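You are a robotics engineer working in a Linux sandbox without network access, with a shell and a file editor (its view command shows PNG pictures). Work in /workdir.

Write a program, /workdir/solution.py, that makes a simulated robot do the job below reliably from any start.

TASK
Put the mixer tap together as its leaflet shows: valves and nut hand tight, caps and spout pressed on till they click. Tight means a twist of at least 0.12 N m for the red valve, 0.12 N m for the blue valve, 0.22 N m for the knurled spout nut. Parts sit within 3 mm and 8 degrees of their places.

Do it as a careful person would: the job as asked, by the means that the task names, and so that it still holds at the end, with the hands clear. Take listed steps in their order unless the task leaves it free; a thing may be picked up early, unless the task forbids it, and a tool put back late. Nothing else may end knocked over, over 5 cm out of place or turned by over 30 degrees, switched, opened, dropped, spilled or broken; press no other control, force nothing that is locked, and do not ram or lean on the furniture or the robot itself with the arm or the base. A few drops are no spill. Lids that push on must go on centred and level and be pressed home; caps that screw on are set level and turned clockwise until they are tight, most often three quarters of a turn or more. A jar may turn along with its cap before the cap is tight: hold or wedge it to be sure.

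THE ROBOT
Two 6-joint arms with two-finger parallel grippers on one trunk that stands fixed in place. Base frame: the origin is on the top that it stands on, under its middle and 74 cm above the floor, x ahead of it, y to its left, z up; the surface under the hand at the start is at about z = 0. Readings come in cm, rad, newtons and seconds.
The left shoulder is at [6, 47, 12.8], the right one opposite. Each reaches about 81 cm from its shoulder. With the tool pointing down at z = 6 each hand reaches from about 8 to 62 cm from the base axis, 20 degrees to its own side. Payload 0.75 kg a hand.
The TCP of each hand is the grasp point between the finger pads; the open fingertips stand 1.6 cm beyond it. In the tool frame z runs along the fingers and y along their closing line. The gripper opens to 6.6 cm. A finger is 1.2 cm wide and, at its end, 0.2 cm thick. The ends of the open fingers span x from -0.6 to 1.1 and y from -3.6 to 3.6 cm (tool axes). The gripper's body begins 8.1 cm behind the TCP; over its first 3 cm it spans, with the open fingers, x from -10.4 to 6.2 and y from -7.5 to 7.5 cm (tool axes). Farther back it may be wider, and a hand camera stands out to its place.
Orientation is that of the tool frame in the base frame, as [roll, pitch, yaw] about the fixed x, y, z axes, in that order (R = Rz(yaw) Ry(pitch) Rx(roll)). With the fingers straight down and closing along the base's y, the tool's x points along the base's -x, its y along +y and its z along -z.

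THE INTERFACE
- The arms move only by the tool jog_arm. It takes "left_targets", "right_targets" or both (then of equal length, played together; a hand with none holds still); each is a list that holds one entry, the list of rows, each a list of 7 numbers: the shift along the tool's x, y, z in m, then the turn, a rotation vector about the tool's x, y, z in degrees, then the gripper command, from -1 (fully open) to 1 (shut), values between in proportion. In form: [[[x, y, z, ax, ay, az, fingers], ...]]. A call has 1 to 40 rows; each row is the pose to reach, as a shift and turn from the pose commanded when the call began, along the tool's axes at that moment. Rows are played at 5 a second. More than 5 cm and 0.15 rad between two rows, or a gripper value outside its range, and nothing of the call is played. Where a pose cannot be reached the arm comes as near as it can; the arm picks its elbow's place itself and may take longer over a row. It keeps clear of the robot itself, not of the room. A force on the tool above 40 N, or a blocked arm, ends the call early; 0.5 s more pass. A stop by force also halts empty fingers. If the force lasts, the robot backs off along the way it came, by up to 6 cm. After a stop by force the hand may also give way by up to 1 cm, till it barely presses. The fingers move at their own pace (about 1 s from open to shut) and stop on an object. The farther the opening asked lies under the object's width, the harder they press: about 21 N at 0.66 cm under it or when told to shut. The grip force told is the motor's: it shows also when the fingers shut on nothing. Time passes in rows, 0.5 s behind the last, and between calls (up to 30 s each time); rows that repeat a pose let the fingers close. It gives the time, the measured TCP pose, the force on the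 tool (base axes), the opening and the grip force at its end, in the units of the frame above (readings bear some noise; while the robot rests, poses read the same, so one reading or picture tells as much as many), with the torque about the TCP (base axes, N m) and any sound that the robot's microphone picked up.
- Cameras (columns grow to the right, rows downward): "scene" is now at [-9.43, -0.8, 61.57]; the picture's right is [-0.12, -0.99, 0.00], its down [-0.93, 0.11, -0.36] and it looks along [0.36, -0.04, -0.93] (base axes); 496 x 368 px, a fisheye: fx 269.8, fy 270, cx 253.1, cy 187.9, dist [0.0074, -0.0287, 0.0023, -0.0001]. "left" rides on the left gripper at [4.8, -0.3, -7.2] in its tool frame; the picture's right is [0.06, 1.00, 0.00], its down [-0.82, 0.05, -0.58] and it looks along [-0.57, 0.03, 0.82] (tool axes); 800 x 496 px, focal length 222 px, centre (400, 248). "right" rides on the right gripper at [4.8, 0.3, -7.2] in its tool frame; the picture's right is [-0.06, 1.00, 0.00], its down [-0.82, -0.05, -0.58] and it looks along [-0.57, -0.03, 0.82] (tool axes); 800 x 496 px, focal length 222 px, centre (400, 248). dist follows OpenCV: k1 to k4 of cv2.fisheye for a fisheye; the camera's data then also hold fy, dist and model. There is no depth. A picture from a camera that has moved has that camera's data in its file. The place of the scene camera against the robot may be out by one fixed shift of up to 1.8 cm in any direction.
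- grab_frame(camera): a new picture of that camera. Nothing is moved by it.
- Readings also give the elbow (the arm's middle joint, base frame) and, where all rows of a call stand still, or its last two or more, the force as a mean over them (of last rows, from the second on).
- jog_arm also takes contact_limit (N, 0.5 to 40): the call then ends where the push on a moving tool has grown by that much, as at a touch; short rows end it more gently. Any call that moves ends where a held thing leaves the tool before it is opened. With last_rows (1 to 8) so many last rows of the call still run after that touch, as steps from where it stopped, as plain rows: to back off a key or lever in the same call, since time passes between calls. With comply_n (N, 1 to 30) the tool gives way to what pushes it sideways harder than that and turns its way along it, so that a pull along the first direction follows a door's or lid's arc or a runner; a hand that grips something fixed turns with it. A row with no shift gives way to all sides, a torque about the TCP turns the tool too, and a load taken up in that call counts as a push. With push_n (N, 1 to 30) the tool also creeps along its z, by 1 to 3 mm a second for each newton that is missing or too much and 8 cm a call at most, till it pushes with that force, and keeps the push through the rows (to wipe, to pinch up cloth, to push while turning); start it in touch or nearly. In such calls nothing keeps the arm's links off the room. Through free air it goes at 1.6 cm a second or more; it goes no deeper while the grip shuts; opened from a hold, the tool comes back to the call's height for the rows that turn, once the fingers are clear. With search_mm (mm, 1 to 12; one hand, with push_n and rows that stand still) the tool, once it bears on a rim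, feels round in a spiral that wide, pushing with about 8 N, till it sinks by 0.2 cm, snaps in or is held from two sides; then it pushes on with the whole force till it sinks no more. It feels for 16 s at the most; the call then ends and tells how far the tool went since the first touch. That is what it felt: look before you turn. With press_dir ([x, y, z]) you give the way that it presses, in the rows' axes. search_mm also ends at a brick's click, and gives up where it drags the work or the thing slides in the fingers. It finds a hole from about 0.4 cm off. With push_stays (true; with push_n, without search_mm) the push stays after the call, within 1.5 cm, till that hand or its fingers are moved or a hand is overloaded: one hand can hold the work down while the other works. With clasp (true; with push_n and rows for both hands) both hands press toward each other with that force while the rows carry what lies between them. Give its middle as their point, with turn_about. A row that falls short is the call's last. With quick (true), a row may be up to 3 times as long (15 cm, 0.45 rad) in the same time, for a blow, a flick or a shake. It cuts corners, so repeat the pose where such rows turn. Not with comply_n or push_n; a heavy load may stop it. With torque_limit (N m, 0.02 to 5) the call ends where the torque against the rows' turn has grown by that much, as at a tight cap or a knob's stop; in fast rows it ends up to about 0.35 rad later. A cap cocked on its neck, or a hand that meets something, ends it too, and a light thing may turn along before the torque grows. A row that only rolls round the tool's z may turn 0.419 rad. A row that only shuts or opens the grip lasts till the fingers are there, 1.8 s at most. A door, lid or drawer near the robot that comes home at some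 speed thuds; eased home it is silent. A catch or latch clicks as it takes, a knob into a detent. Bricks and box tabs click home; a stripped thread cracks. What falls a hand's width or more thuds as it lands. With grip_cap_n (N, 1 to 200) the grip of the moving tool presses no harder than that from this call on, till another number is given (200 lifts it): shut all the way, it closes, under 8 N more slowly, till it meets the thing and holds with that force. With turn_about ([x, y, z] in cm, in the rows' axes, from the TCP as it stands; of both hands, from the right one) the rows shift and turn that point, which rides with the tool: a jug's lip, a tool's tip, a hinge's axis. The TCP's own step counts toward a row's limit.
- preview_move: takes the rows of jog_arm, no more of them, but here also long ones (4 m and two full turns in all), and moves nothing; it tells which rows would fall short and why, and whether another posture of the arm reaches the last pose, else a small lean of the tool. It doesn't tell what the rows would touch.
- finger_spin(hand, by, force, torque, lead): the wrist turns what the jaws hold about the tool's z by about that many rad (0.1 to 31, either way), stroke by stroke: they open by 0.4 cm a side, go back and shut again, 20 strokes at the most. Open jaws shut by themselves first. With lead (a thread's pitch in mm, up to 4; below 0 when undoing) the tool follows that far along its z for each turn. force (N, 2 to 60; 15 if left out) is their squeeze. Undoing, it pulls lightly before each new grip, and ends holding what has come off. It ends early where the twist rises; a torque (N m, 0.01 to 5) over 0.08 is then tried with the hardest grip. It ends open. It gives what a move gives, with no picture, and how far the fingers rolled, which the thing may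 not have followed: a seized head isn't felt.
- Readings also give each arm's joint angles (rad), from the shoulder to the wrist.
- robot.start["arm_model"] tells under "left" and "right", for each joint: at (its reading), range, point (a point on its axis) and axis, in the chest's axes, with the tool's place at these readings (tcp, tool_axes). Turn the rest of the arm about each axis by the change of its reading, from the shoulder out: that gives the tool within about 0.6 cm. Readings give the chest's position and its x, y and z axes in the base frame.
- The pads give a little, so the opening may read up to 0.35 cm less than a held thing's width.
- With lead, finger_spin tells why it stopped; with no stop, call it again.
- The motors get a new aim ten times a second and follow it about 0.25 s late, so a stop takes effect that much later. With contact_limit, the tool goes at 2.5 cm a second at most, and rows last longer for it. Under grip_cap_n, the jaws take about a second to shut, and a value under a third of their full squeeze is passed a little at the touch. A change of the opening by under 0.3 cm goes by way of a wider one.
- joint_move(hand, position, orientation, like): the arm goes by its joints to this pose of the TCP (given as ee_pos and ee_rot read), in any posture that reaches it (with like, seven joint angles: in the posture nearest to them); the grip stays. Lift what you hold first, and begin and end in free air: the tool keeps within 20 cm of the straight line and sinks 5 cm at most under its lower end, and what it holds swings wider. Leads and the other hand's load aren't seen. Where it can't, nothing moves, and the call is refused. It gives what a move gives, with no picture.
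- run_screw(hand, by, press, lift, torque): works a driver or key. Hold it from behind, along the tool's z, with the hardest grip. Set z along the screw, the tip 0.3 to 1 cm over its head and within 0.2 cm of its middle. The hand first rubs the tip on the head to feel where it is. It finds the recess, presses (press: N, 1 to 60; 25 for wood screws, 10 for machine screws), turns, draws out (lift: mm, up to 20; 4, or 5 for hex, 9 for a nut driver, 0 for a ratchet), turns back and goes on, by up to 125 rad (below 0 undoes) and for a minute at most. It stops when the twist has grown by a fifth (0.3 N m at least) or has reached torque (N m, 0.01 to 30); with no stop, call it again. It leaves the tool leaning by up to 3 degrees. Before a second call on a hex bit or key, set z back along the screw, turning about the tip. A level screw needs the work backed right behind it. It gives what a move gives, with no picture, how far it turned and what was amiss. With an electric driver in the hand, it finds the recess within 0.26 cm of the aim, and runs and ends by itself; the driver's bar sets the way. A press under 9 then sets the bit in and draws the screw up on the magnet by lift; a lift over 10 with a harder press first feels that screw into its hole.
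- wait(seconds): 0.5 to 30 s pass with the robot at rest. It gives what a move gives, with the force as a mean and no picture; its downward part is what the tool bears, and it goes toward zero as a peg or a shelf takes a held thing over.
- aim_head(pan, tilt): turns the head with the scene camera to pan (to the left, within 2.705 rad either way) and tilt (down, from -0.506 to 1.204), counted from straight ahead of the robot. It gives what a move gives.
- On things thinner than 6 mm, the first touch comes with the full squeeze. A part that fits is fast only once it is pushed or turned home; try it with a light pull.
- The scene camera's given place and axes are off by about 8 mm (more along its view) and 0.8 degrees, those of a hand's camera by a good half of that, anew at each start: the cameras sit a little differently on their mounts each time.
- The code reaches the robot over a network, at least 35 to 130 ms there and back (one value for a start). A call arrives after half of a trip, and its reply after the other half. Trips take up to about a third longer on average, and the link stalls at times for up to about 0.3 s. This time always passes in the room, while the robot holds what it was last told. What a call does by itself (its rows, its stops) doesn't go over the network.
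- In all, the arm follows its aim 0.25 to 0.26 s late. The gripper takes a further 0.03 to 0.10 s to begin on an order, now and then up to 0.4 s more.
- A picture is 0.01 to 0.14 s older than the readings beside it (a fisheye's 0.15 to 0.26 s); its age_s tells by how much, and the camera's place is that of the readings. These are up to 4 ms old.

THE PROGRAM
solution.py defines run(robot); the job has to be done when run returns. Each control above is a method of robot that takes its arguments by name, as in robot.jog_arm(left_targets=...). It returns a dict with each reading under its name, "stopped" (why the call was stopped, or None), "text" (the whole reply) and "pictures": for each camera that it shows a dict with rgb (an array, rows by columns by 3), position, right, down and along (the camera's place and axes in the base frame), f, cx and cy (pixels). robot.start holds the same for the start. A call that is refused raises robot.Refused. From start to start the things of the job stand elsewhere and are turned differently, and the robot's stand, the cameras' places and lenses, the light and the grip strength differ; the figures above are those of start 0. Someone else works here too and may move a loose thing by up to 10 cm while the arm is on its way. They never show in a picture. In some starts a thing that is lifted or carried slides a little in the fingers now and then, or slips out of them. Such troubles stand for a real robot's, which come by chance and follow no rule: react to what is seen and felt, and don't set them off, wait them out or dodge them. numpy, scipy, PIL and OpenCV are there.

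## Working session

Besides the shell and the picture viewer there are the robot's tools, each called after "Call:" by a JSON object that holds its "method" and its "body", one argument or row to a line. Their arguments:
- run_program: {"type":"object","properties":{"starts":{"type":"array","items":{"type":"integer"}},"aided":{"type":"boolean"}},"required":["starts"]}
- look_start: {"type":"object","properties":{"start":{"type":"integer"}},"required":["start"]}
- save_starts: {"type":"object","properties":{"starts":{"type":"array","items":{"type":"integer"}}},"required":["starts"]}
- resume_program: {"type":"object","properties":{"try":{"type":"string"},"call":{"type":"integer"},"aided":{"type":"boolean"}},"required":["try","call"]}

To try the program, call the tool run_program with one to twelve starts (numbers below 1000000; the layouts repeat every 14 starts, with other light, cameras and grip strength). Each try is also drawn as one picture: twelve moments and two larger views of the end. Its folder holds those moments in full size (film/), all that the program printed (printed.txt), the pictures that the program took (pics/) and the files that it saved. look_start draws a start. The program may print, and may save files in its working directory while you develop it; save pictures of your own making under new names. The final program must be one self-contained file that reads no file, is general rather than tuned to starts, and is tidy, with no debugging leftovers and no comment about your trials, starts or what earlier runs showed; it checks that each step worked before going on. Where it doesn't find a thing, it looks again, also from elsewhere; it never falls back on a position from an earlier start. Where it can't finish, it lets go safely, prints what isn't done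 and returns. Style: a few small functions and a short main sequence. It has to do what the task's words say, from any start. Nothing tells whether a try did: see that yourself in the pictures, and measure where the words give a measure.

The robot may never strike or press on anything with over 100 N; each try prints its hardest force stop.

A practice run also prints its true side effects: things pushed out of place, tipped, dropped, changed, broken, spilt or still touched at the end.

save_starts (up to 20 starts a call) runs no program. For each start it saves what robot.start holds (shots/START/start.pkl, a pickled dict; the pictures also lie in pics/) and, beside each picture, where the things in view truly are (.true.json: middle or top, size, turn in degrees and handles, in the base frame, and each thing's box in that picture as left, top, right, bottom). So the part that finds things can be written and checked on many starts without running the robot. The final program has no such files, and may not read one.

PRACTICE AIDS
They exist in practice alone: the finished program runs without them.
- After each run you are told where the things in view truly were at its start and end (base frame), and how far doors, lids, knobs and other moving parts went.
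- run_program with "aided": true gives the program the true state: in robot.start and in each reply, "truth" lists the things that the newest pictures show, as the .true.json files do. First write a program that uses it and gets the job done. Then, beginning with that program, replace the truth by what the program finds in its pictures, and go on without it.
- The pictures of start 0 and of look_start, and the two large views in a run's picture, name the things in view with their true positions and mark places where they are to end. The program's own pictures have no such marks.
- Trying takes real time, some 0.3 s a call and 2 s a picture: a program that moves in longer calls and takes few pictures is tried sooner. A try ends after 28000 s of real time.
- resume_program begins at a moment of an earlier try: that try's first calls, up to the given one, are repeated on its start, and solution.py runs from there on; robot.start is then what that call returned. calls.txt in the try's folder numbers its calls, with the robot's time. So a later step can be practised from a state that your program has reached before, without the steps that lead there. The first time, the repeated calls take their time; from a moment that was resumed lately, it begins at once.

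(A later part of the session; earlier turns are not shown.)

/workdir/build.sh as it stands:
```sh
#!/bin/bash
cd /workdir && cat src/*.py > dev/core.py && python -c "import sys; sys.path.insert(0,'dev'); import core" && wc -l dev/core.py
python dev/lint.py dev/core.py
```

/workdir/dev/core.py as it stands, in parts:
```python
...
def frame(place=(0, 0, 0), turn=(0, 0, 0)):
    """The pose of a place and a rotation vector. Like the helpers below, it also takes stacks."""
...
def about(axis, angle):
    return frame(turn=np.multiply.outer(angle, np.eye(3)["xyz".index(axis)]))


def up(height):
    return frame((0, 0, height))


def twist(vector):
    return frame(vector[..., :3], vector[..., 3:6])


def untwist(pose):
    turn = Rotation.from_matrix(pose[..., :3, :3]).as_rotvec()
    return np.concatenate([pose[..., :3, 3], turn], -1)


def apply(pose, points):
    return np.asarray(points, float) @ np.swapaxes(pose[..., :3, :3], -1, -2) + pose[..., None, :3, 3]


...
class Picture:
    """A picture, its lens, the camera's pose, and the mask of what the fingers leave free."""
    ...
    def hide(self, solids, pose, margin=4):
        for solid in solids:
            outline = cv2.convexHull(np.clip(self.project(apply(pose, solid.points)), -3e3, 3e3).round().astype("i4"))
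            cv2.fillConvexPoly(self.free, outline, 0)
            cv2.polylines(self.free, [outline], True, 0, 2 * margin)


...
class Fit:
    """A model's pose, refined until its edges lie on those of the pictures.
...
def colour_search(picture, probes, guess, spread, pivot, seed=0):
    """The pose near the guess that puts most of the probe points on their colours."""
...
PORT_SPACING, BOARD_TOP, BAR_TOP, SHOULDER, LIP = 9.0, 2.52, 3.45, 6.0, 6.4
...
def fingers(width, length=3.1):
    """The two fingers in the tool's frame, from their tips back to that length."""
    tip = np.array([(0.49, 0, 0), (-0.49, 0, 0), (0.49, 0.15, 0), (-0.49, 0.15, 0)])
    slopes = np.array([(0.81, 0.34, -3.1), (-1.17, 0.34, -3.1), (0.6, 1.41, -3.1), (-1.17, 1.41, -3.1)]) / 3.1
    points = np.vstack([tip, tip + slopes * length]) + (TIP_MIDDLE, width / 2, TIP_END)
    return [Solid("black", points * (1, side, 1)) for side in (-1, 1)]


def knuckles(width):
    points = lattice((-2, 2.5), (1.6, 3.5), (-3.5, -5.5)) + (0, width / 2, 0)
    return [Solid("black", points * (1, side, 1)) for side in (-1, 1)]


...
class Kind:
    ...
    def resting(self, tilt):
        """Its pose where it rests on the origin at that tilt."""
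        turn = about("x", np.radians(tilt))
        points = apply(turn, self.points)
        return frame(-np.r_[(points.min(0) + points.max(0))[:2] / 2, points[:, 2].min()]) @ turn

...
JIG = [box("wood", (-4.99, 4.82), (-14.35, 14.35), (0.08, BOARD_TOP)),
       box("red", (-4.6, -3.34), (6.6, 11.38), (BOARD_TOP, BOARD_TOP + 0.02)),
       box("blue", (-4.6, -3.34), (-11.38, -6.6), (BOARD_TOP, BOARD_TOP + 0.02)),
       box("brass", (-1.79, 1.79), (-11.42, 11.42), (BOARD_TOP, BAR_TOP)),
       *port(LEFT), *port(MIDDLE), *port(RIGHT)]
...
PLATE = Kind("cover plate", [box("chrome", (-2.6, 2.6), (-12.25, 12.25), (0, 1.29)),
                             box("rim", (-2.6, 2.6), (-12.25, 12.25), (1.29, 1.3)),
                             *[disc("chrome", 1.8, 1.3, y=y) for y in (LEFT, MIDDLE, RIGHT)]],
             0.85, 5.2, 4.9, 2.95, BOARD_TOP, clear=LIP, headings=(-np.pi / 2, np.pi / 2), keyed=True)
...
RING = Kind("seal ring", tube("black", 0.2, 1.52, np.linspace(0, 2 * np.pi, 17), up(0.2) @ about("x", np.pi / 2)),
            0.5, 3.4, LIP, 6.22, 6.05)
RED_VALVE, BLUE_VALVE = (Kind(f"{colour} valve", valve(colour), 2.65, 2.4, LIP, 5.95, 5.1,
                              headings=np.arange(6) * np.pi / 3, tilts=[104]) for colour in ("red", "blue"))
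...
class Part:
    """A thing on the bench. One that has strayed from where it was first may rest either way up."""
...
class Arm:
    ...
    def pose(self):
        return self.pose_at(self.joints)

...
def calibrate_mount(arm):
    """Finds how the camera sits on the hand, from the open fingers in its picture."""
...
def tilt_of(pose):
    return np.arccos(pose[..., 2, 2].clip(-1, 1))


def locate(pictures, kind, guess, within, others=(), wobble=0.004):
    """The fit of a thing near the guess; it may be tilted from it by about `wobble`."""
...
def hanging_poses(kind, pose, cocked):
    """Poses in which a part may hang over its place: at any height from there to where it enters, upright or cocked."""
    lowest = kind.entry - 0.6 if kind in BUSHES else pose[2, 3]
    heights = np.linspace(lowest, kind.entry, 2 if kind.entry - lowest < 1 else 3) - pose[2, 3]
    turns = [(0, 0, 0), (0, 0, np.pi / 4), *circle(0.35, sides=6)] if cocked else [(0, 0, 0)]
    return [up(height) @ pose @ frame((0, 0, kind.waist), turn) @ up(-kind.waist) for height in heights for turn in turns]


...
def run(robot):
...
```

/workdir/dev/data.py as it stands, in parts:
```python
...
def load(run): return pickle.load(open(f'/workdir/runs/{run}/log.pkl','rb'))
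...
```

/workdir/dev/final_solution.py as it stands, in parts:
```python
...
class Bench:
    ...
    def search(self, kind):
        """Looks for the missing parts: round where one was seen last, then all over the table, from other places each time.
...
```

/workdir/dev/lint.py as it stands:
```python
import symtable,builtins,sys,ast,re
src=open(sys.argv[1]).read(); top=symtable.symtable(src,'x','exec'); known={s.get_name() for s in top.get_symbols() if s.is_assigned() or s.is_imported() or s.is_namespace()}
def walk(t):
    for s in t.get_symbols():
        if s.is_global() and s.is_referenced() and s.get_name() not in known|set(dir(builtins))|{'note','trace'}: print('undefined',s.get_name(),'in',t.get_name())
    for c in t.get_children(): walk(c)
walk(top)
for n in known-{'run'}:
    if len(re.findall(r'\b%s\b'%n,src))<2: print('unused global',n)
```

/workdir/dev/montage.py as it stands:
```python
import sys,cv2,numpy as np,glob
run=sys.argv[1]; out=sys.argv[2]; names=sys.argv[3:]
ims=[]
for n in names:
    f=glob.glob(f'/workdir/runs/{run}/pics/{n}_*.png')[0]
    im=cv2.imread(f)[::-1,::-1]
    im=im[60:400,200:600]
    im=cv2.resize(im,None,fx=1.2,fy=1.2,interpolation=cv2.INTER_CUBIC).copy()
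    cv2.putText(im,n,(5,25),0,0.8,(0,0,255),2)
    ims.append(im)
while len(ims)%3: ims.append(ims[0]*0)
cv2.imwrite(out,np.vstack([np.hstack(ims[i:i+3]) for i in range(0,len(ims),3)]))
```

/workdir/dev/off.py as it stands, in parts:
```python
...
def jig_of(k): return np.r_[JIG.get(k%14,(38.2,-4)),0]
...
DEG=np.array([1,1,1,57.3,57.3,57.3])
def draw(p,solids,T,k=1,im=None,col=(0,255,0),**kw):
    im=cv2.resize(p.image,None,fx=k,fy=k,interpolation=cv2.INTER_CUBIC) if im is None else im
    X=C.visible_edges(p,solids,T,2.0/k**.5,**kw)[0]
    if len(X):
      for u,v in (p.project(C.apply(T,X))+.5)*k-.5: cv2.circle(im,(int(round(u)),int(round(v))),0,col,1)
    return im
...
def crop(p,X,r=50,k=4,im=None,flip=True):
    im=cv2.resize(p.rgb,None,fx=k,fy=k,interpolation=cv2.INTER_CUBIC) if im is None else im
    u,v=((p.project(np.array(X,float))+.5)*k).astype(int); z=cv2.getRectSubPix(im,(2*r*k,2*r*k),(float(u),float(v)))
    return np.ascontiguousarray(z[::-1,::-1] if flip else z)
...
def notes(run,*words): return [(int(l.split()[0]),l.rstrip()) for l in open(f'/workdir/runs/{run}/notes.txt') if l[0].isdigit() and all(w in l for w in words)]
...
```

```bash
cd /workdir; ./build.sh; cat >> dev/off.py <<'E'
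def plainpic(run,n,solids=None,width=6.6):
    """a picture of a self-contained run, placed by a fit of the jig"""
    import json
    f=glob.glob(f'/workdir/runs/{run}/pics/{n:03d}_*.png')[0]; d=json.load(open(f[:-4]+'.json')); rgb=cv2.imread(f)[:,:,::-1].copy(); p=C.Picture({**d,'rgb':rgb}); p.rgb=rgb
    s=-1 if 'right' in os.path.basename(f) else 1
    mount=np.eye(4); mount[:3]=np.column_stack([(.06*s,1,0),(-.82,.05*s,-.58),(-.57,.03*s,.82),(4.8,-.3*s,-7.2)]); mount=C.twist(C.untwist(mount))
    p.pose=C.frame(-jig_of(int(run.split('start')[1])))@p.pose; tool=p.pose@C.inv(mount); p.hide(C.fingers(width,8)+C.knuckles(width),tool,9)
    spread=np.array([1.5,1.5,1,.06,.06,.06]); fits=[C.Fit([p],solids or C.JIG,C.colour_search(p,C.JIG_PROBES,np.eye(4),spread,tool,a) if a else np.eye(4),spread,(10,6,4,3,2,2),gap=4,pivot=tool) for a in range(5)]
    fit=max(fits,key=lambda f:f.quality); p.pose=C.inv(fit.pose)@p.pose; p.tool=p.pose@C.inv(mount); p.q=fit.quality
    return p
E
cd dev; export OMP_NUM_THREADS=1 OPENBLAS_NUM_THREADS=1; cat > offq.py <<'E'
from off import *
from core import *
tap=[*JIG,*Part(PLATE,up(BOARD_TOP)@about('z',0)).solids,*[s for y in (9,0,-9) for s in Part(RING,frame((0,y,6.05))).solids]]
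P=[plainpic('023_start108',n,tap) for n in (588,590,594,596,622)]
print([round(p.q,2) for p in P])
kind=RED_VALVE; pose=frame((0,9,5.6))
ims=[]
for h in hanging_poses(kind,pose,False):
    f=locate(P[:2],kind,h,.3,tap,.05); print('up',round(f.quality,2),f.count,(untwist(inv(pose)@f.pose)*DEG).round(2))
ims+=[crop(p,(0,9,7),60,3,draw(p,kind.solids,f.pose,3)) for p in P[:4]]
t=time.time(); R=[]
for yaw in np.radians(np.arange(0,360,30)):
  for tilt in (75,104):
    g=frame((0,9,6.1))@about('z',yaw)@kind.resting(tilt); g[:2,3]+=(np.array([0,9,0])-apply(g,[(0,0,kind.waist)])[0])[:2]
    f=locate(P[:2],kind,g,.8,tap,.15); R.append((f.quality,yaw,tilt,f))
R.sort(key=lambda r:-r[0]); print(time.time()-t)
for q,y,tl,f in R[:5]: print(round(q,2),round(np.degrees(y)),tl,apply(f.pose,[(0,0,3.3)]).round(2),np.degrees(tilt_of(f.pose)).round())
ims+=[crop(p,(0,9,7),60,3,draw(p,kind.solids,R[0][3].pose,3)) for p in P[:4]]
cv2.imwrite('../tmp/q.png',np.vstack([np.hstack(ims[:4]),np.hstack(ims[4:])])[:,:,::-1])
E
timeout 500 python -u offq.py
```

```text
1694 dev/core.py
[np.float64(0.51), np.float64(0.49), np.float64(0.53), np.float64(0.44), np.float64(0.47)]
up 0.27 185 [-0.22  0.02 -0.01 -0.46  1.23  0.18]
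up 0.2 185 [-0.35 -0.02  0.79 -0.88  1.19 -8.13]
1.861750841140747
0.47 300 75 [[-1.32  8.52  8.08]] 73.0
0.45 270 75 [[-1.33  8.51  8.12]] 72.0
0.36 300 104 [[-1.27  8.5   7.34]] 99.0
0.36 270 104 [[-1.3   8.53  7.36]] 98.0
0.27 90 104 [[0.3  9.1  7.31]] 99.0
```

View /workdir/tmp/q.png

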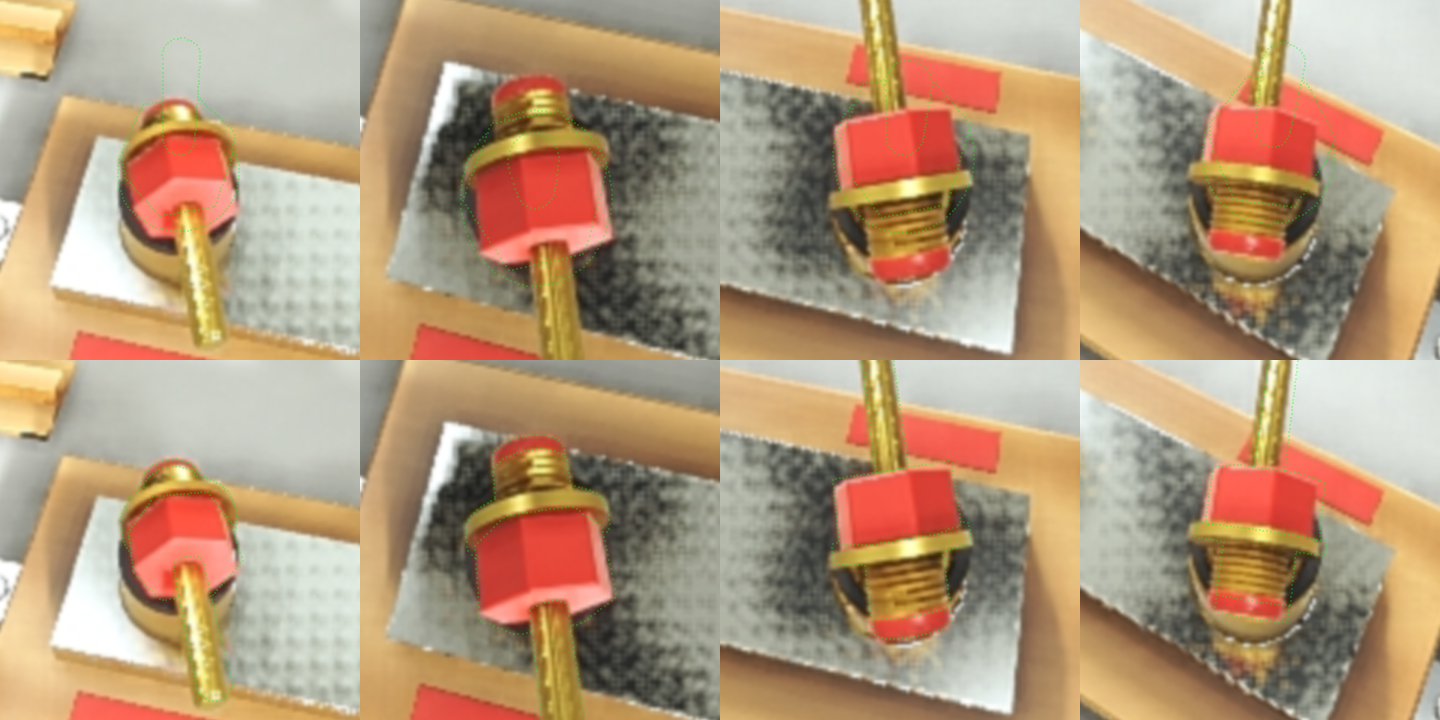

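```bash
cd /workdir; cat > dev/seen.py <<'E'
import glob,re,collections,numpy as np,sys
Q=collections.defaultdict(list)
for f in sorted(glob.glob('/workdir/runs/02[014]_start*/notes.txt')):
    for l in open(f):
        m=re.search(r' (\w+)[+-]\d+: (seen|located|hold) (\S+)',l)
        if m: Q[m.group(2),m.group(1)].append(float(m.group(3)))
for k in sorted(Q): v=np.sort(Q[k]); print(k,len(v),v[:8],np.median(v))
E
python dev/seen.py; grep -h "valve.*width\|valve.*grip" runs/021_start4[2-5]/notes.txt | head -30
```

```text
('hold', 'cap') 48 [0.47 0.51 0.53 0.57 0.58 0.58 0.58 0.59] 0.68
('hold', 'handle') 96 [0.15 0.17 0.18 0.19 0.23 0.24 0.24 0.25] 0.36
('hold', 'limiter') 28 [0.35 0.36 0.49 0.5  0.51 0.53 0.54 0.58] 0.615
('hold', 'nut') 44 [0.25 0.29 0.29 0.3  0.3  0.33 0.33 0.34] 0.435
('hold', 'plate') 31 [0.46 0.47 0.47 0.49 0.49 0.5  0.5  0.52] 0.54
('hold', 'ring') 98 [0.41 0.42 0.43 0.46 0.49 0.5  0.51 0.51] 0.63
('hold', 'seat') 50 [0.43 0.48 0.52 0.52 0.53 0.55 0.55 0.56] 0.65
('hold', 'shroud') 49 [0.35 0.37 0.38 0.38 0.39 0.39 0.4  0.4 ] 0.46
('hold', 'spout') 31 [0.19 0.24 0.25 0.34 0.39 0.39 0.42 0.42] 0.5
('hold', 'valve') 49 [0.06 0.23 0.24 0.36 0.37 0.39 0.43 0.44] 0.54
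('located', 'cap') 90 [0.55 0.6  0.62 0.62 0.62 0.64 0.64 0.65] 0.71
('located', 'handle') 126 [0.02 0.03 0.05 0.06 0.25 0.28 0.29 0.3 ] 0.38
('located', 'limiter') 62 [0.54 0.55 0.57 0.58 0.58 0.58 0.58 0.59] 0.65
('located', 'nut') 109 [0.05 0.32 0.36 0.37 0.38 0.38 0.39 0.39] 0.56
('located', 'plate') 70 [0.2  0.35 0.41 0.45 0.46 0.46 0.47 0.47] 0.565
('located', 'ring') 196 [0.47 0.48 0.48 0.48 0.49 0.49 0.5  0.5 ] 0.56
('located', 'seat') 110 [0.   0.   0.03 0.03 0.13 0.19 0.2  0.21] 0.63
('located', 'shroud') 102 [0.02 0.14 0.32 0.33 0.39 0.4  0.4  0.4 ] 0.495
('located', 'spout') 56 [0.12 0.17 0.19 0.21 0.23 0.23 0.23 0.24] 0.385
('located', 'valve') 187 [0.01 0.35 0.39 0.4  0.42 0.44 0.45 0.45] 0.6
('seen', 'cap') 40 [0.43 0.45 0.47 0.47 0.49 0.49 0.51 0.51] 0.54
('seen', 'handle') 45 [0.24 0.26 0.29 0.3  0.3  0.3  0.31 0.32] 0.36
('seen', 'limiter') 30 [0.15 0.17 0.18 0.2  0.2  0.2  0.2  0.22] 0.24
('seen', 'nut') 21 [0.49 0.52 0.53 0.53 0.53 0.54 0.54 0.54] 0.55
('seen', 'plate') 25 [0.42 0.44 0.53 0.53 0.53 0.53 0.53 0.55] 0.57
('seen', 'ring') 66 [0.29 0.35 0.36 0.36 0.36 0.37 0.37 0.37] 0.445
('seen', 'seat') 58 [0.14 0.14 0.15 0.17 0.18 0.18 0.18 0.19] 0.225
('seen', 'shroud') 42 [0.41 0.44 0.45 0.47 0.47 0.48 0.48 0.48] 0.52
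('seen', 'spout') 22 [0.07 0.11 0.16 0.16 0.37 0.37 0.38 0.38] 0.41
('seen', 'valve') 44 [0.44 0.48 0.5  0.52 0.52 0.52 0.53 0.53] 0.595
294 485s valve+9: width 2.33
294 485s valve+9: grip 2.33 [0.12 0.00 -0.10]
317 517s valve+9: width 2.30
324 532s valve+9: width 2.29
331 548s valve+9: width 2.29
340 566s valve+9: width 2.31
347 582s valve+9: width 2.27
364 612s valve-9: width 2.31
364 612s valve-9: grip 2.31 [-0.12 0.00 -0.18]
387 644s valve-9: width 2.31
394 660s valve-9: width 2.31
401 676s valve-9: width 2.29
408 691s valve-9: width 2.32
415 706s valve-9: width 2.31
327 510s valve+9: width 2.79
327 510s valve+9: grip 2.79 [-0.03 0.00 0.07]
359 577s valve+9: width 2.62
359 577s valve+9: grip 2.62 [0.09 0.00 -0.03]
380 618s valve+9: width 2.27
380 618s valve+9: grip 2.27 [0.28 0.00 0.17]
404 649s valve+9: width 2.31
411 663s valve+9: width 2.31
418 678s valve+9: width 2.32
429 697s valve+9: width 2.96
438 714s valve+9: width 2.30
457 745s valve-9: width 2.33
457 745s valve-9: grip 2.33 [-0.15 0.00 -0.01]
481 778s valve-9: width 2.30
488 792s valve-9: width 2.30
497 809s valve-9: width 2.30
```

```bash
cd /workdir; ls runs/023_start108/pics | grep png | tr '\n' ' '; python dev/montage.py 023_start108 tmp/m1.png 333 335 347 349 351 362 371 379 381; grep -h "mount" runs/02[012]_start*/notes.txt | awk '{print $NF}' | sort | head -12 | tr '\n' ' '; grep -c "too early\|not get tight" runs/02[012]_start*/notes.txt | grep -v ':0'
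```

```text
000_left.png 000_right.png 000_scene.png 004_scene.png 005_left.png 007_left.png 010_left.png 012_left.png 015_left.png 017_left.png 020_left.png 022_left.png 025_left.png 027_left.png 030_left.png 034_left.png 037_left.png 041_left.png 043_left.png 046_left.png 048_left.png 051_left.png 053_left.png 056_right.png 058_right.png 060_right.png 063_right.png 065_right.png 068_right.png 070_right.png 073_right.png 075_right.png 078_right.png 080_right.png 084_right.png 087_right.png 090_right.png 093_right.png 095_right.png 098_right.png 100_right.png 102_right.png 107_right.png 109_right.png 118_right.png 125_right.png 127_right.png 136_right.png 148_right.png 150_right.png 152_right.png 154_right.png 163_right.png 173_right.png 175_right.png 179_left.png 182_left.png 191_left.png 201_right.png 203_right.png 211_right.png 220_right.png 222_right.png 224_right.png 226_right.png 235_right.png 244_right.png 247_right.png 250_left.png 252_left.png 262_left.png 270_left.png 272_left.png 276_left.png 279_left.png 287_left.png 297_right.png 299_right.png 310_right.png 318_left.png 320_left.png 322_left.png 324_left.png 326_left.png 328_left.png 333_right.png 335_right.png 347_right.png 349_right.png 351_right.png 354_right.png 356_right.png 358_right.png 360_right.png 362_right.png 371_right.png 379_right.png 381_right.png 384_left.png 387_left.png 397_left.png 406_right.png 409_right.png 419_right.png 426_right.png 428_right.png 430_right.png 432_right.png 442_right.png 484_right.png 520_right.png 552_right.png 562_right.png 564_right.png 572_right.png 588_right.png 590_right.png 594_right.png 596_right.png 622_right.png 624_right.png 628_right.png 632_right.png 634_right.png 661_right.png 665_right.png 669_right.png 673_right.png 677_right.png 681_right.png 685_right.png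 0.49 0.52 0.52 0.53 0.53 0.53 0.54 0.54 0.54 0.54 0.55 0.55 
```

View /workdir/tmp/m1.png

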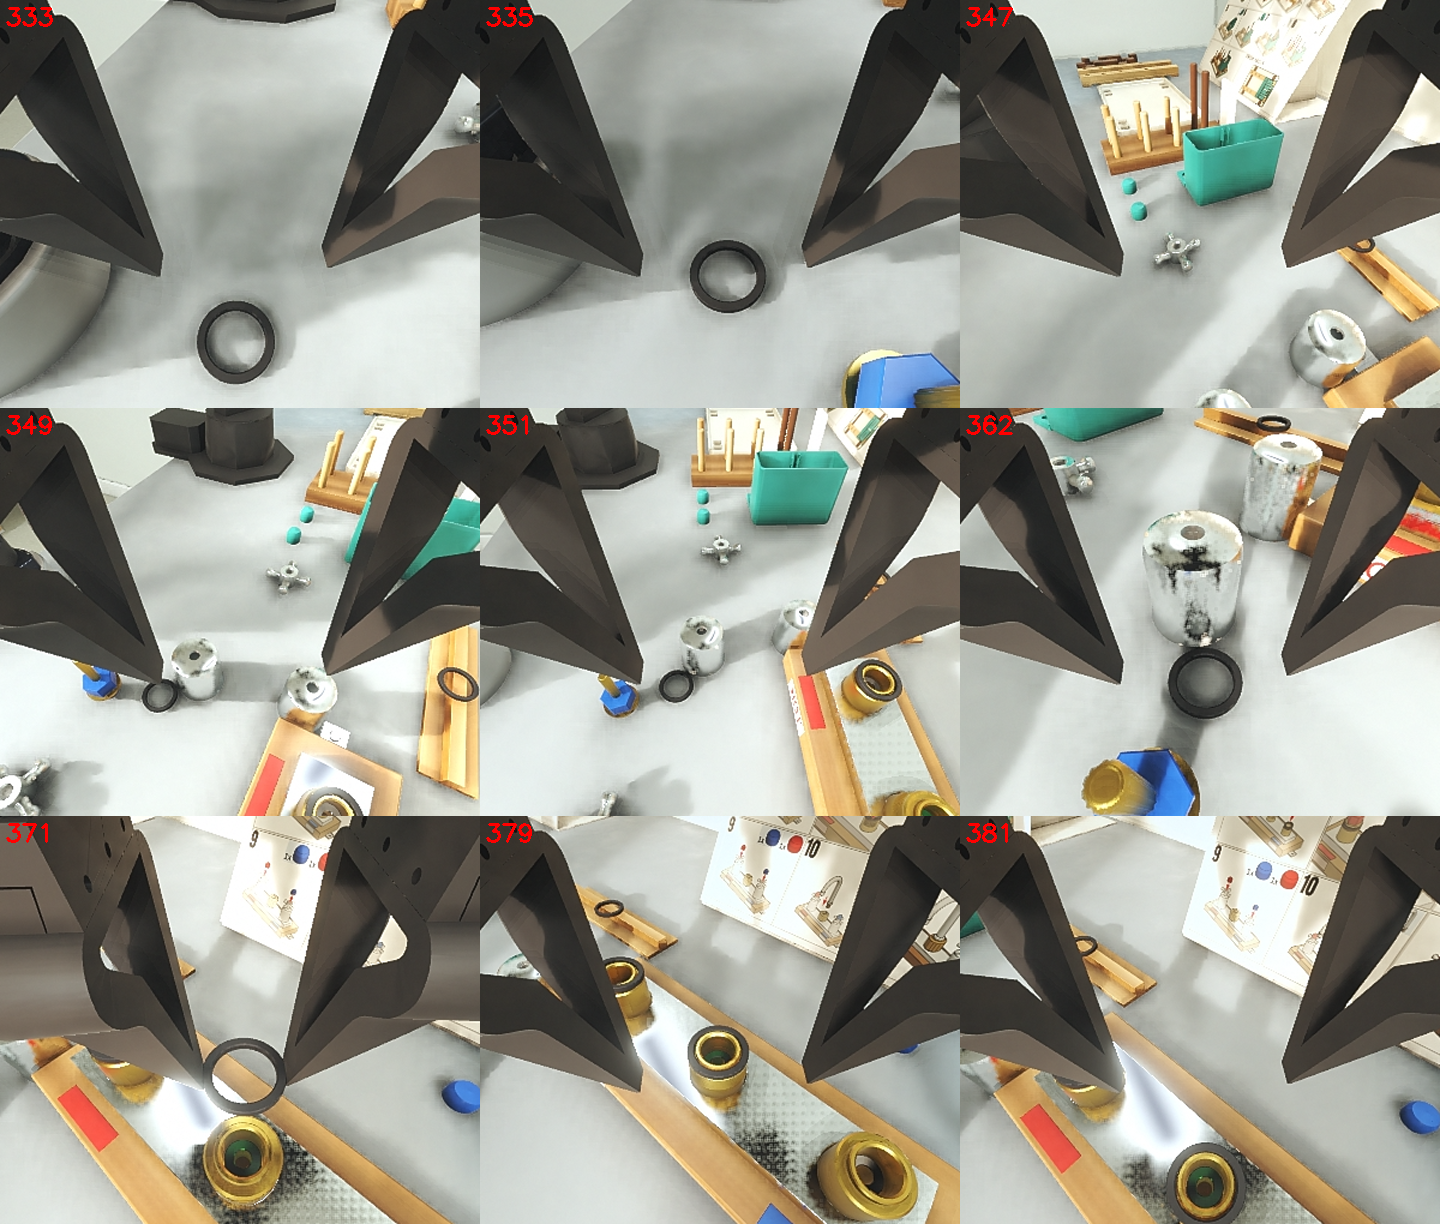

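```bash
cd /workdir/dev; export OMP_NUM_THREADS=1 OPENBLAS_NUM_THREADS=1; cat > offq.py <<'E'
from off import *
from core import *
import json
def pic(run,f):
    d=json.load(open(f[:-4]+'.json')); rgb=cv2.imread(f)[:,:,::-1].copy(); p=C.Picture({**d,'rgb':rgb}); p.rgb=rgb; return p
ims=[]
for k in range(100,112):
  run=f'023_start{k}'; out=[]
  for hand in ('left','right'):
    f=sorted(glob.glob(f'/workdir/runs/{run}/pics/*_{hand}.png'))[1]; p=pic(run,f)
    s=-1 if hand=='right' else 1
    mount=np.eye(4); mount[:3]=np.column_stack([(.06*s,1,0),(-.82,.05*s,-.58),(-.57,.03*s,.82),(4.8,-.3*s,-7.2)]); mount=C.twist(C.untwist(mount))
    class A: pass
    a=A(); a.mount=mount; p.width=6.6; a.look=lambda:p; Q=[]; C.note=lambda *x:Q.append(x[1])
    calibrate_mount(a); out.append((round(Q[0],2),(untwist(a.mount@inv(mount))*DEG).round(2).tolist()))
    if k==108: p.pose=a.mount; ims.append(crop(p,(0,0,1),130,3,draw(p,fingers(6.6),np.eye(4),3)))
  print(k,p.focal[0],out)
cv2.imwrite('../tmp/q.png',np.hstack(ims)[:,:,::-1])
E
timeout 500 python -u offq.py
```

```text
100 221.5 [(np.float64(0.53), [-0.64, -0.33, 0.61, -0.23, 0.05, 0.29]), (np.float64(0.58), [-0.38, 0.08, 0.21, 0.08, 0.16, 0.02])]
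101 221.5 [(np.float64(0.64), [0.5, 0.06, 1.16, -0.01, 0.08, 0.01]), (np.float64(0.59), [0.11, 0.27, 0.07, 0.07, 0.01, 0.01])]
102 221.5 [(np.float64(0.59), [-0.19, -0.56, -0.42, 0.04, -0.04, -0.15]), (np.float64(0.6), [0.22, 0.16, -0.19, -0.16, -0.09, 0.36])]
103 221.5 [(np.float64(0.63), [0.38, -0.07, -0.26, -0.03, 0.04, -0.05]), (np.float64(0.58), [0.21, -0.2, -0.16, -0.21, 0.01, 0.49])]
104 221.5 [(np.float64(0.62), [-0.03, 0.22, 0.12, 0.16, -0.11, -0.35]), (np.float64(0.54), [-0.49, -0.03, 0.31, 0.19, 0.21, -0.14])]
105 221.5 [(np.float64(0.61), [-0.52, 0.26, 0.73, -0.22, -0.15, 0.21]), (np.float64(0.6), [-0.44, -0.11, -0.08, 0.24, 0.14, -0.23])]
106 221.5 [(np.float64(0.63), [0.2, -0.18, 0.16, -0.08, 0.01, -0.12]), (np.float64(0.59), [-0.15, 0.54, 0.2, 0.05, 0.01, 0.02])]
107 221.5 [(np.float64(0.54), [0.2, 0.15, 0.3, -0.21, -0.0, 0.17]), (np.float64(0.62), [0.46, -0.18, -0.08, -0.02, 0.09, 0.21])]
108 221.5 [(np.float64(0.54), [0.38, 0.38, -0.15, -0.09, -0.07, 0.02]), (np.float64(0.54), [0.52, 0.15, -0.81, 0.16, 0.06, -0.15])]
109 221.5 [(np.float64(0.6), [0.08, -0.42, 0.15, 0.03, -0.08, -0.16]), (np.float64(0.56), [-0.35, 0.06, 0.14, -0.06, 0.03, 0.28])]
110 221.5 [(np.float64(0.63), [0.23, 0.22, 0.53, -0.23, -0.1, 0.18]), (np.float64(0.59), [0.24, 0.15, -1.1, 0.19, 0.08, -0.26])]
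111 221.5 [(np.float64(0.58), [-0.11, -0.07, 0.01, 0.08, -0.08, -0.23]), (np.float64(0.57), [-0.68, -0.24, 0.25, 0.04, -0.0, 0.34])]
```

View /workdir/tmp/q.png

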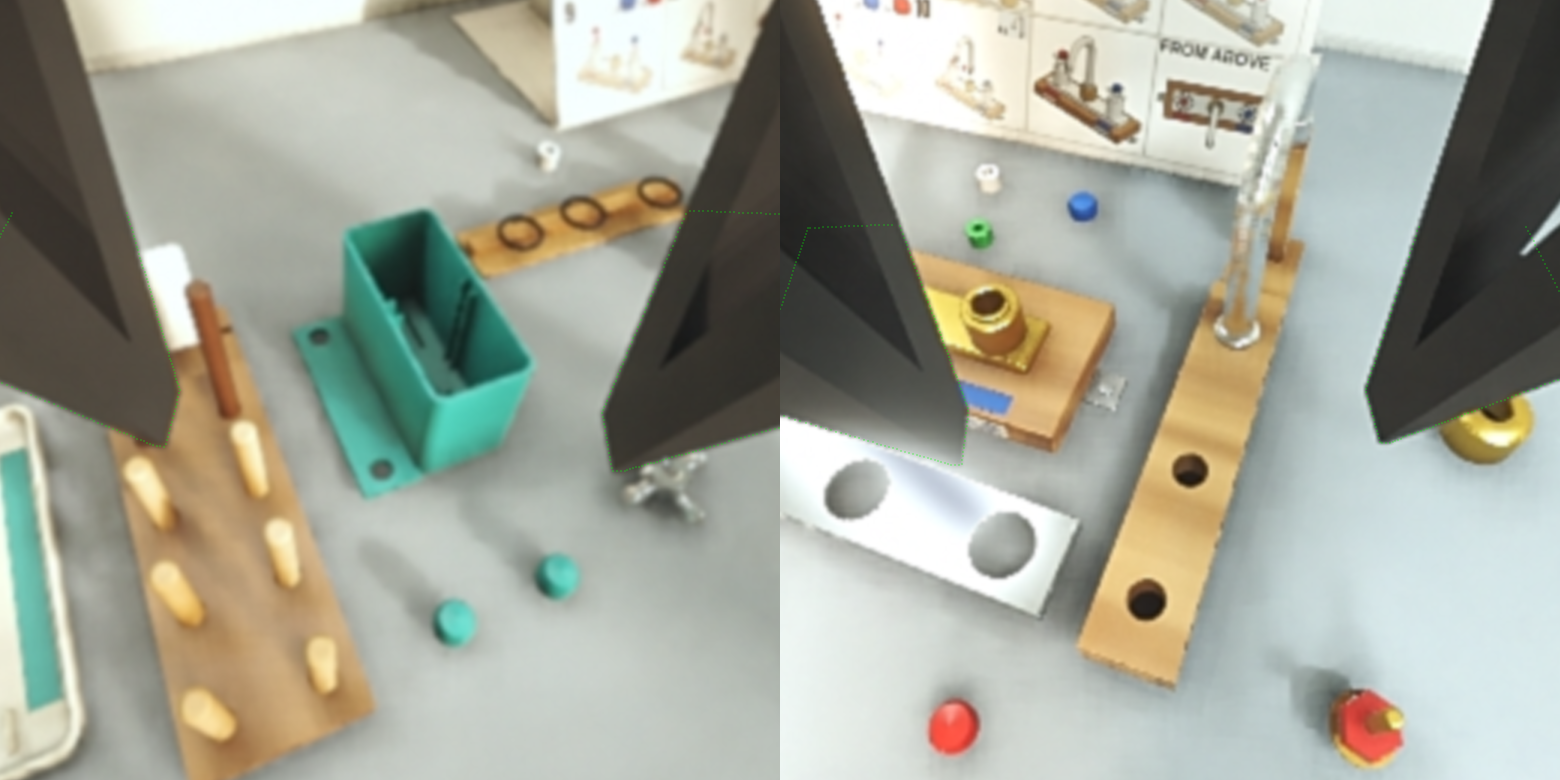

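```bash
cd /workdir; grep -h "TROUBLE" runs/02[01]_start*/notes.txt | sed 's/.*TROUBLE//' | sort | uniq -c | sort -rn; grep -h "ring.*: \(down\|grip\)" runs/021_start4[2-9]/notes.txt | awk '{$1="";$2="";print}' | head -70; python dev/montage.py 023_start108 tmp/m1.png 287 297 299 310 318 320
```

```text
     10  the cross handle did not go in
      8  the valve seat is not where it was
      8  the valve seat is not to be found
      6  the spout nut has been turned over
      6  the spout did not go in
      5  the right hand lost what it held
      5  no hand can bring the spout to the tap
      4  the spout nut did not go in
      4  the red index cap did not go in
      4  the cross handle is not where it was
      3  the flow limiter does not sit on its place
      3  the fingers missed the flow limiter
      2  the valve shroud is not where it was
      2  the valve seat does not sit on its place
      2  the spout is not where it was
      2  the hand does not get down to the cover plate
      2  the fingers missed the spout
      1  the spout nut is not where it was
      1  the spout does not sit on its place
      1  the red valve is not where it was
      1  the red valve has been turned over
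      1  the left hand lost what it held
      1  the left hand cannot rise: stopped in row 3 (left hand): the force on the tool passed its limit at 40 N (the readings are from after the stop); the commanded pose is now the measured one
      1  the hand does not get down to the red index cap
      1  the fingers missed the valve seat
      1  the fingers missed the seal ring
      1  the cross handle does not sit on its place
      1  the blue valve did not go in
  ring+9: down [-0.08 0.04 0.03] [-5.90 1.70 11.30]
  ring+9: grip 3.24 [0.01 0.00 0.00]
  ring+0: down [0.13 -0.03 0.02] [1.50 -1.70 7.20]
  ring+0: grip 3.24 [-0.17 0.00 0.00]
  ring-9: down [0.06 0.06 0.07] [-1.10 -1.20 13.00]
  ring-9: grip 3.25 [0.12 0.00 0.00]
  ring-9: down [-0.09 0.01 0.03] [0.50 2.40 15.50]
  ring-9: grip 3.29 [0.04 0.00 0.00]
  ring+9: down [-0.04 -0.03 0.09] [-1.60 -0.70 14.60]
  ring+9: grip 3.26 [-0.01 0.00 0.00]
  ring+0: down [-0.03 0.03 0.12] [0.50 1.60 13.60]
  ring+0: grip 3.24 [-0.04 0.00 0.00]
  ring-9: down [0.01 0.04 0.08] [3.40 -1.20 15.70]
  ring-9: grip 3.24 [0.01 0.00 0.00]
  ring-9: down [0.02 0.02 0.14] [-0.30 -1.80 12.40]
  ring-9: grip 3.26 [0.08 0.00 0.00]
  ring+9: down [0.06 -0.09 0.01] [-0.90 -0.40 10.50]
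  ring+9: grip 3.22 [0.13 0.00 0.00]
  ring+0: down [-0.01 -0.09 -0.04] [0.10 -0.20 11.30]
  ring+0: grip 3.29 [0.00 0.00 0.00]
  ring+0: down [0.00 0.01 0.08] [-0.50 2.00 15.40]
  ring+0: grip 3.24 [0.04 0.00 0.00]
  ring-9: down [-0.09 -0.12 -0.03] [1.20 -0.90 11.00]
  ring-9: grip 3.23 [-0.15 0.00 0.00]
  ring-9: down [0.11 0.06 0.17] [1.60 3.00 11.00]
  ring-9: grip 3.23 [0.11 0.00 0.00]
  ring+9: down [0.01 -0.04 0.09] [-1.40 -1.30 12.00]
  ring+9: grip 3.22 [0.02 0.00 0.00]
  ring+0: down [0.04 0.02 0.12] [2.90 -0.30 13.80]
  ring+0: grip 3.22 [0.03 0.00 0.00]
  ring-9: down [0.01 0.01 0.03] [1.80 -0.80 12.10]
  ring-9: grip 3.17 [0.00 0.00 0.00]
  ring-9: down [0.01 -0.14 0.07] [-1.10 -7.10 7.90]
  ring-9: grip 3.16 [-0.10 0.00 0.00]
  ring+9: down [0.01 0.01 0.20] [-1.00 1.50 12.80]
  ring+9: grip 3.18 [0.05 0.00 0.00]
  ring+0: down [0.04 -0.09 0.20] [0.60 -1.90 11.60]
  ring+0: grip 3.21 [0.11 0.00 0.00]
  ring+0: down [-0.04 -0.09 -0.05] [-1.60 -3.30 13.60]
  ring+0: grip 3.26 [-0.07 0.00 0.00]
  ring-9: down [-0.03 0.13 0.20] [-2.50 3.80 14.70]
  ring-9: grip 3.24 [0.04 0.00 0.00]
  ring-9: down [-0.01 0.07 -0.06] [0.30 0.20 10.70]
  ring-9: grip 3.18 [0.07 0.00 0.00]
  ring+9: down [0.03 0.00 0.08] [1.20 1.10 15.10]
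  ring+9: grip 3.25 [0.07 0.00 0.00]
  ring+0: down [0.05 -0.05 0.12] [-1.00 -1.20 15.20]
  ring+0: grip 3.23 [0.12 0.00 0.00]
  ring-9: down [0.14 -0.05 0.06] [-1.50 -1.10 10.50]
  ring-9: grip 3.24 [0.22 0.00 0.00]
  ring-9: down [0.07 0.04 0.02] [-0.20 0.00 7.50]
  ring-9: grip 3.23 [0.09 0.00 0.00]
  ring+9: down [-0.00 -0.06 0.01] [1.20 -2.40 16.40]
  ring+9: grip 3.25 [0.03 0.00 0.00]
  ring+0: down [-0.02 0.03 0.07] [-1.10 1.20 13.70]
  ring+0: grip 3.19 [0.07 0.00 0.00]
  ring-9: down [0.00 0.01 0.04] [3.30 -3.00 15.70]
  ring-9: grip 3.24 [0.04 0.00 0.00]
  ring-9: down [-0.03 -0.01 0.16] [0.30 -7.10 11.10]
  ring-9: grip 3.15 [-0.02 0.00 0.00]
  ring+9: down [-0.03 -0.09 0.06] [0.80 0.10 10.10]
  ring+9: grip 3.25 [-0.03 0.00 0.00]
  ring+0: down [0.02 -0.10 0.06] [2.50 -1.40 15.40]
  ring+0: grip 3.25 [0.00 0.00 0.00]
  ring+0: down [0.00 0.03 0.15] [0.20 -1.10 15.70]
  ring+0: grip 3.15 [0.06 0.00 0.00]
  ring-9: down [0.04 -0.08 0.10] [0.40 -0.80 16.50]
  ring-9: grip 3.24 [0.09 0.00 0.00]
  ring-9: down [-0.01 -0.04 0.12] [-1.90 -9.80 12.50]
  ring-9: grip 3.19 [-0.02 0.00 0.00]
```

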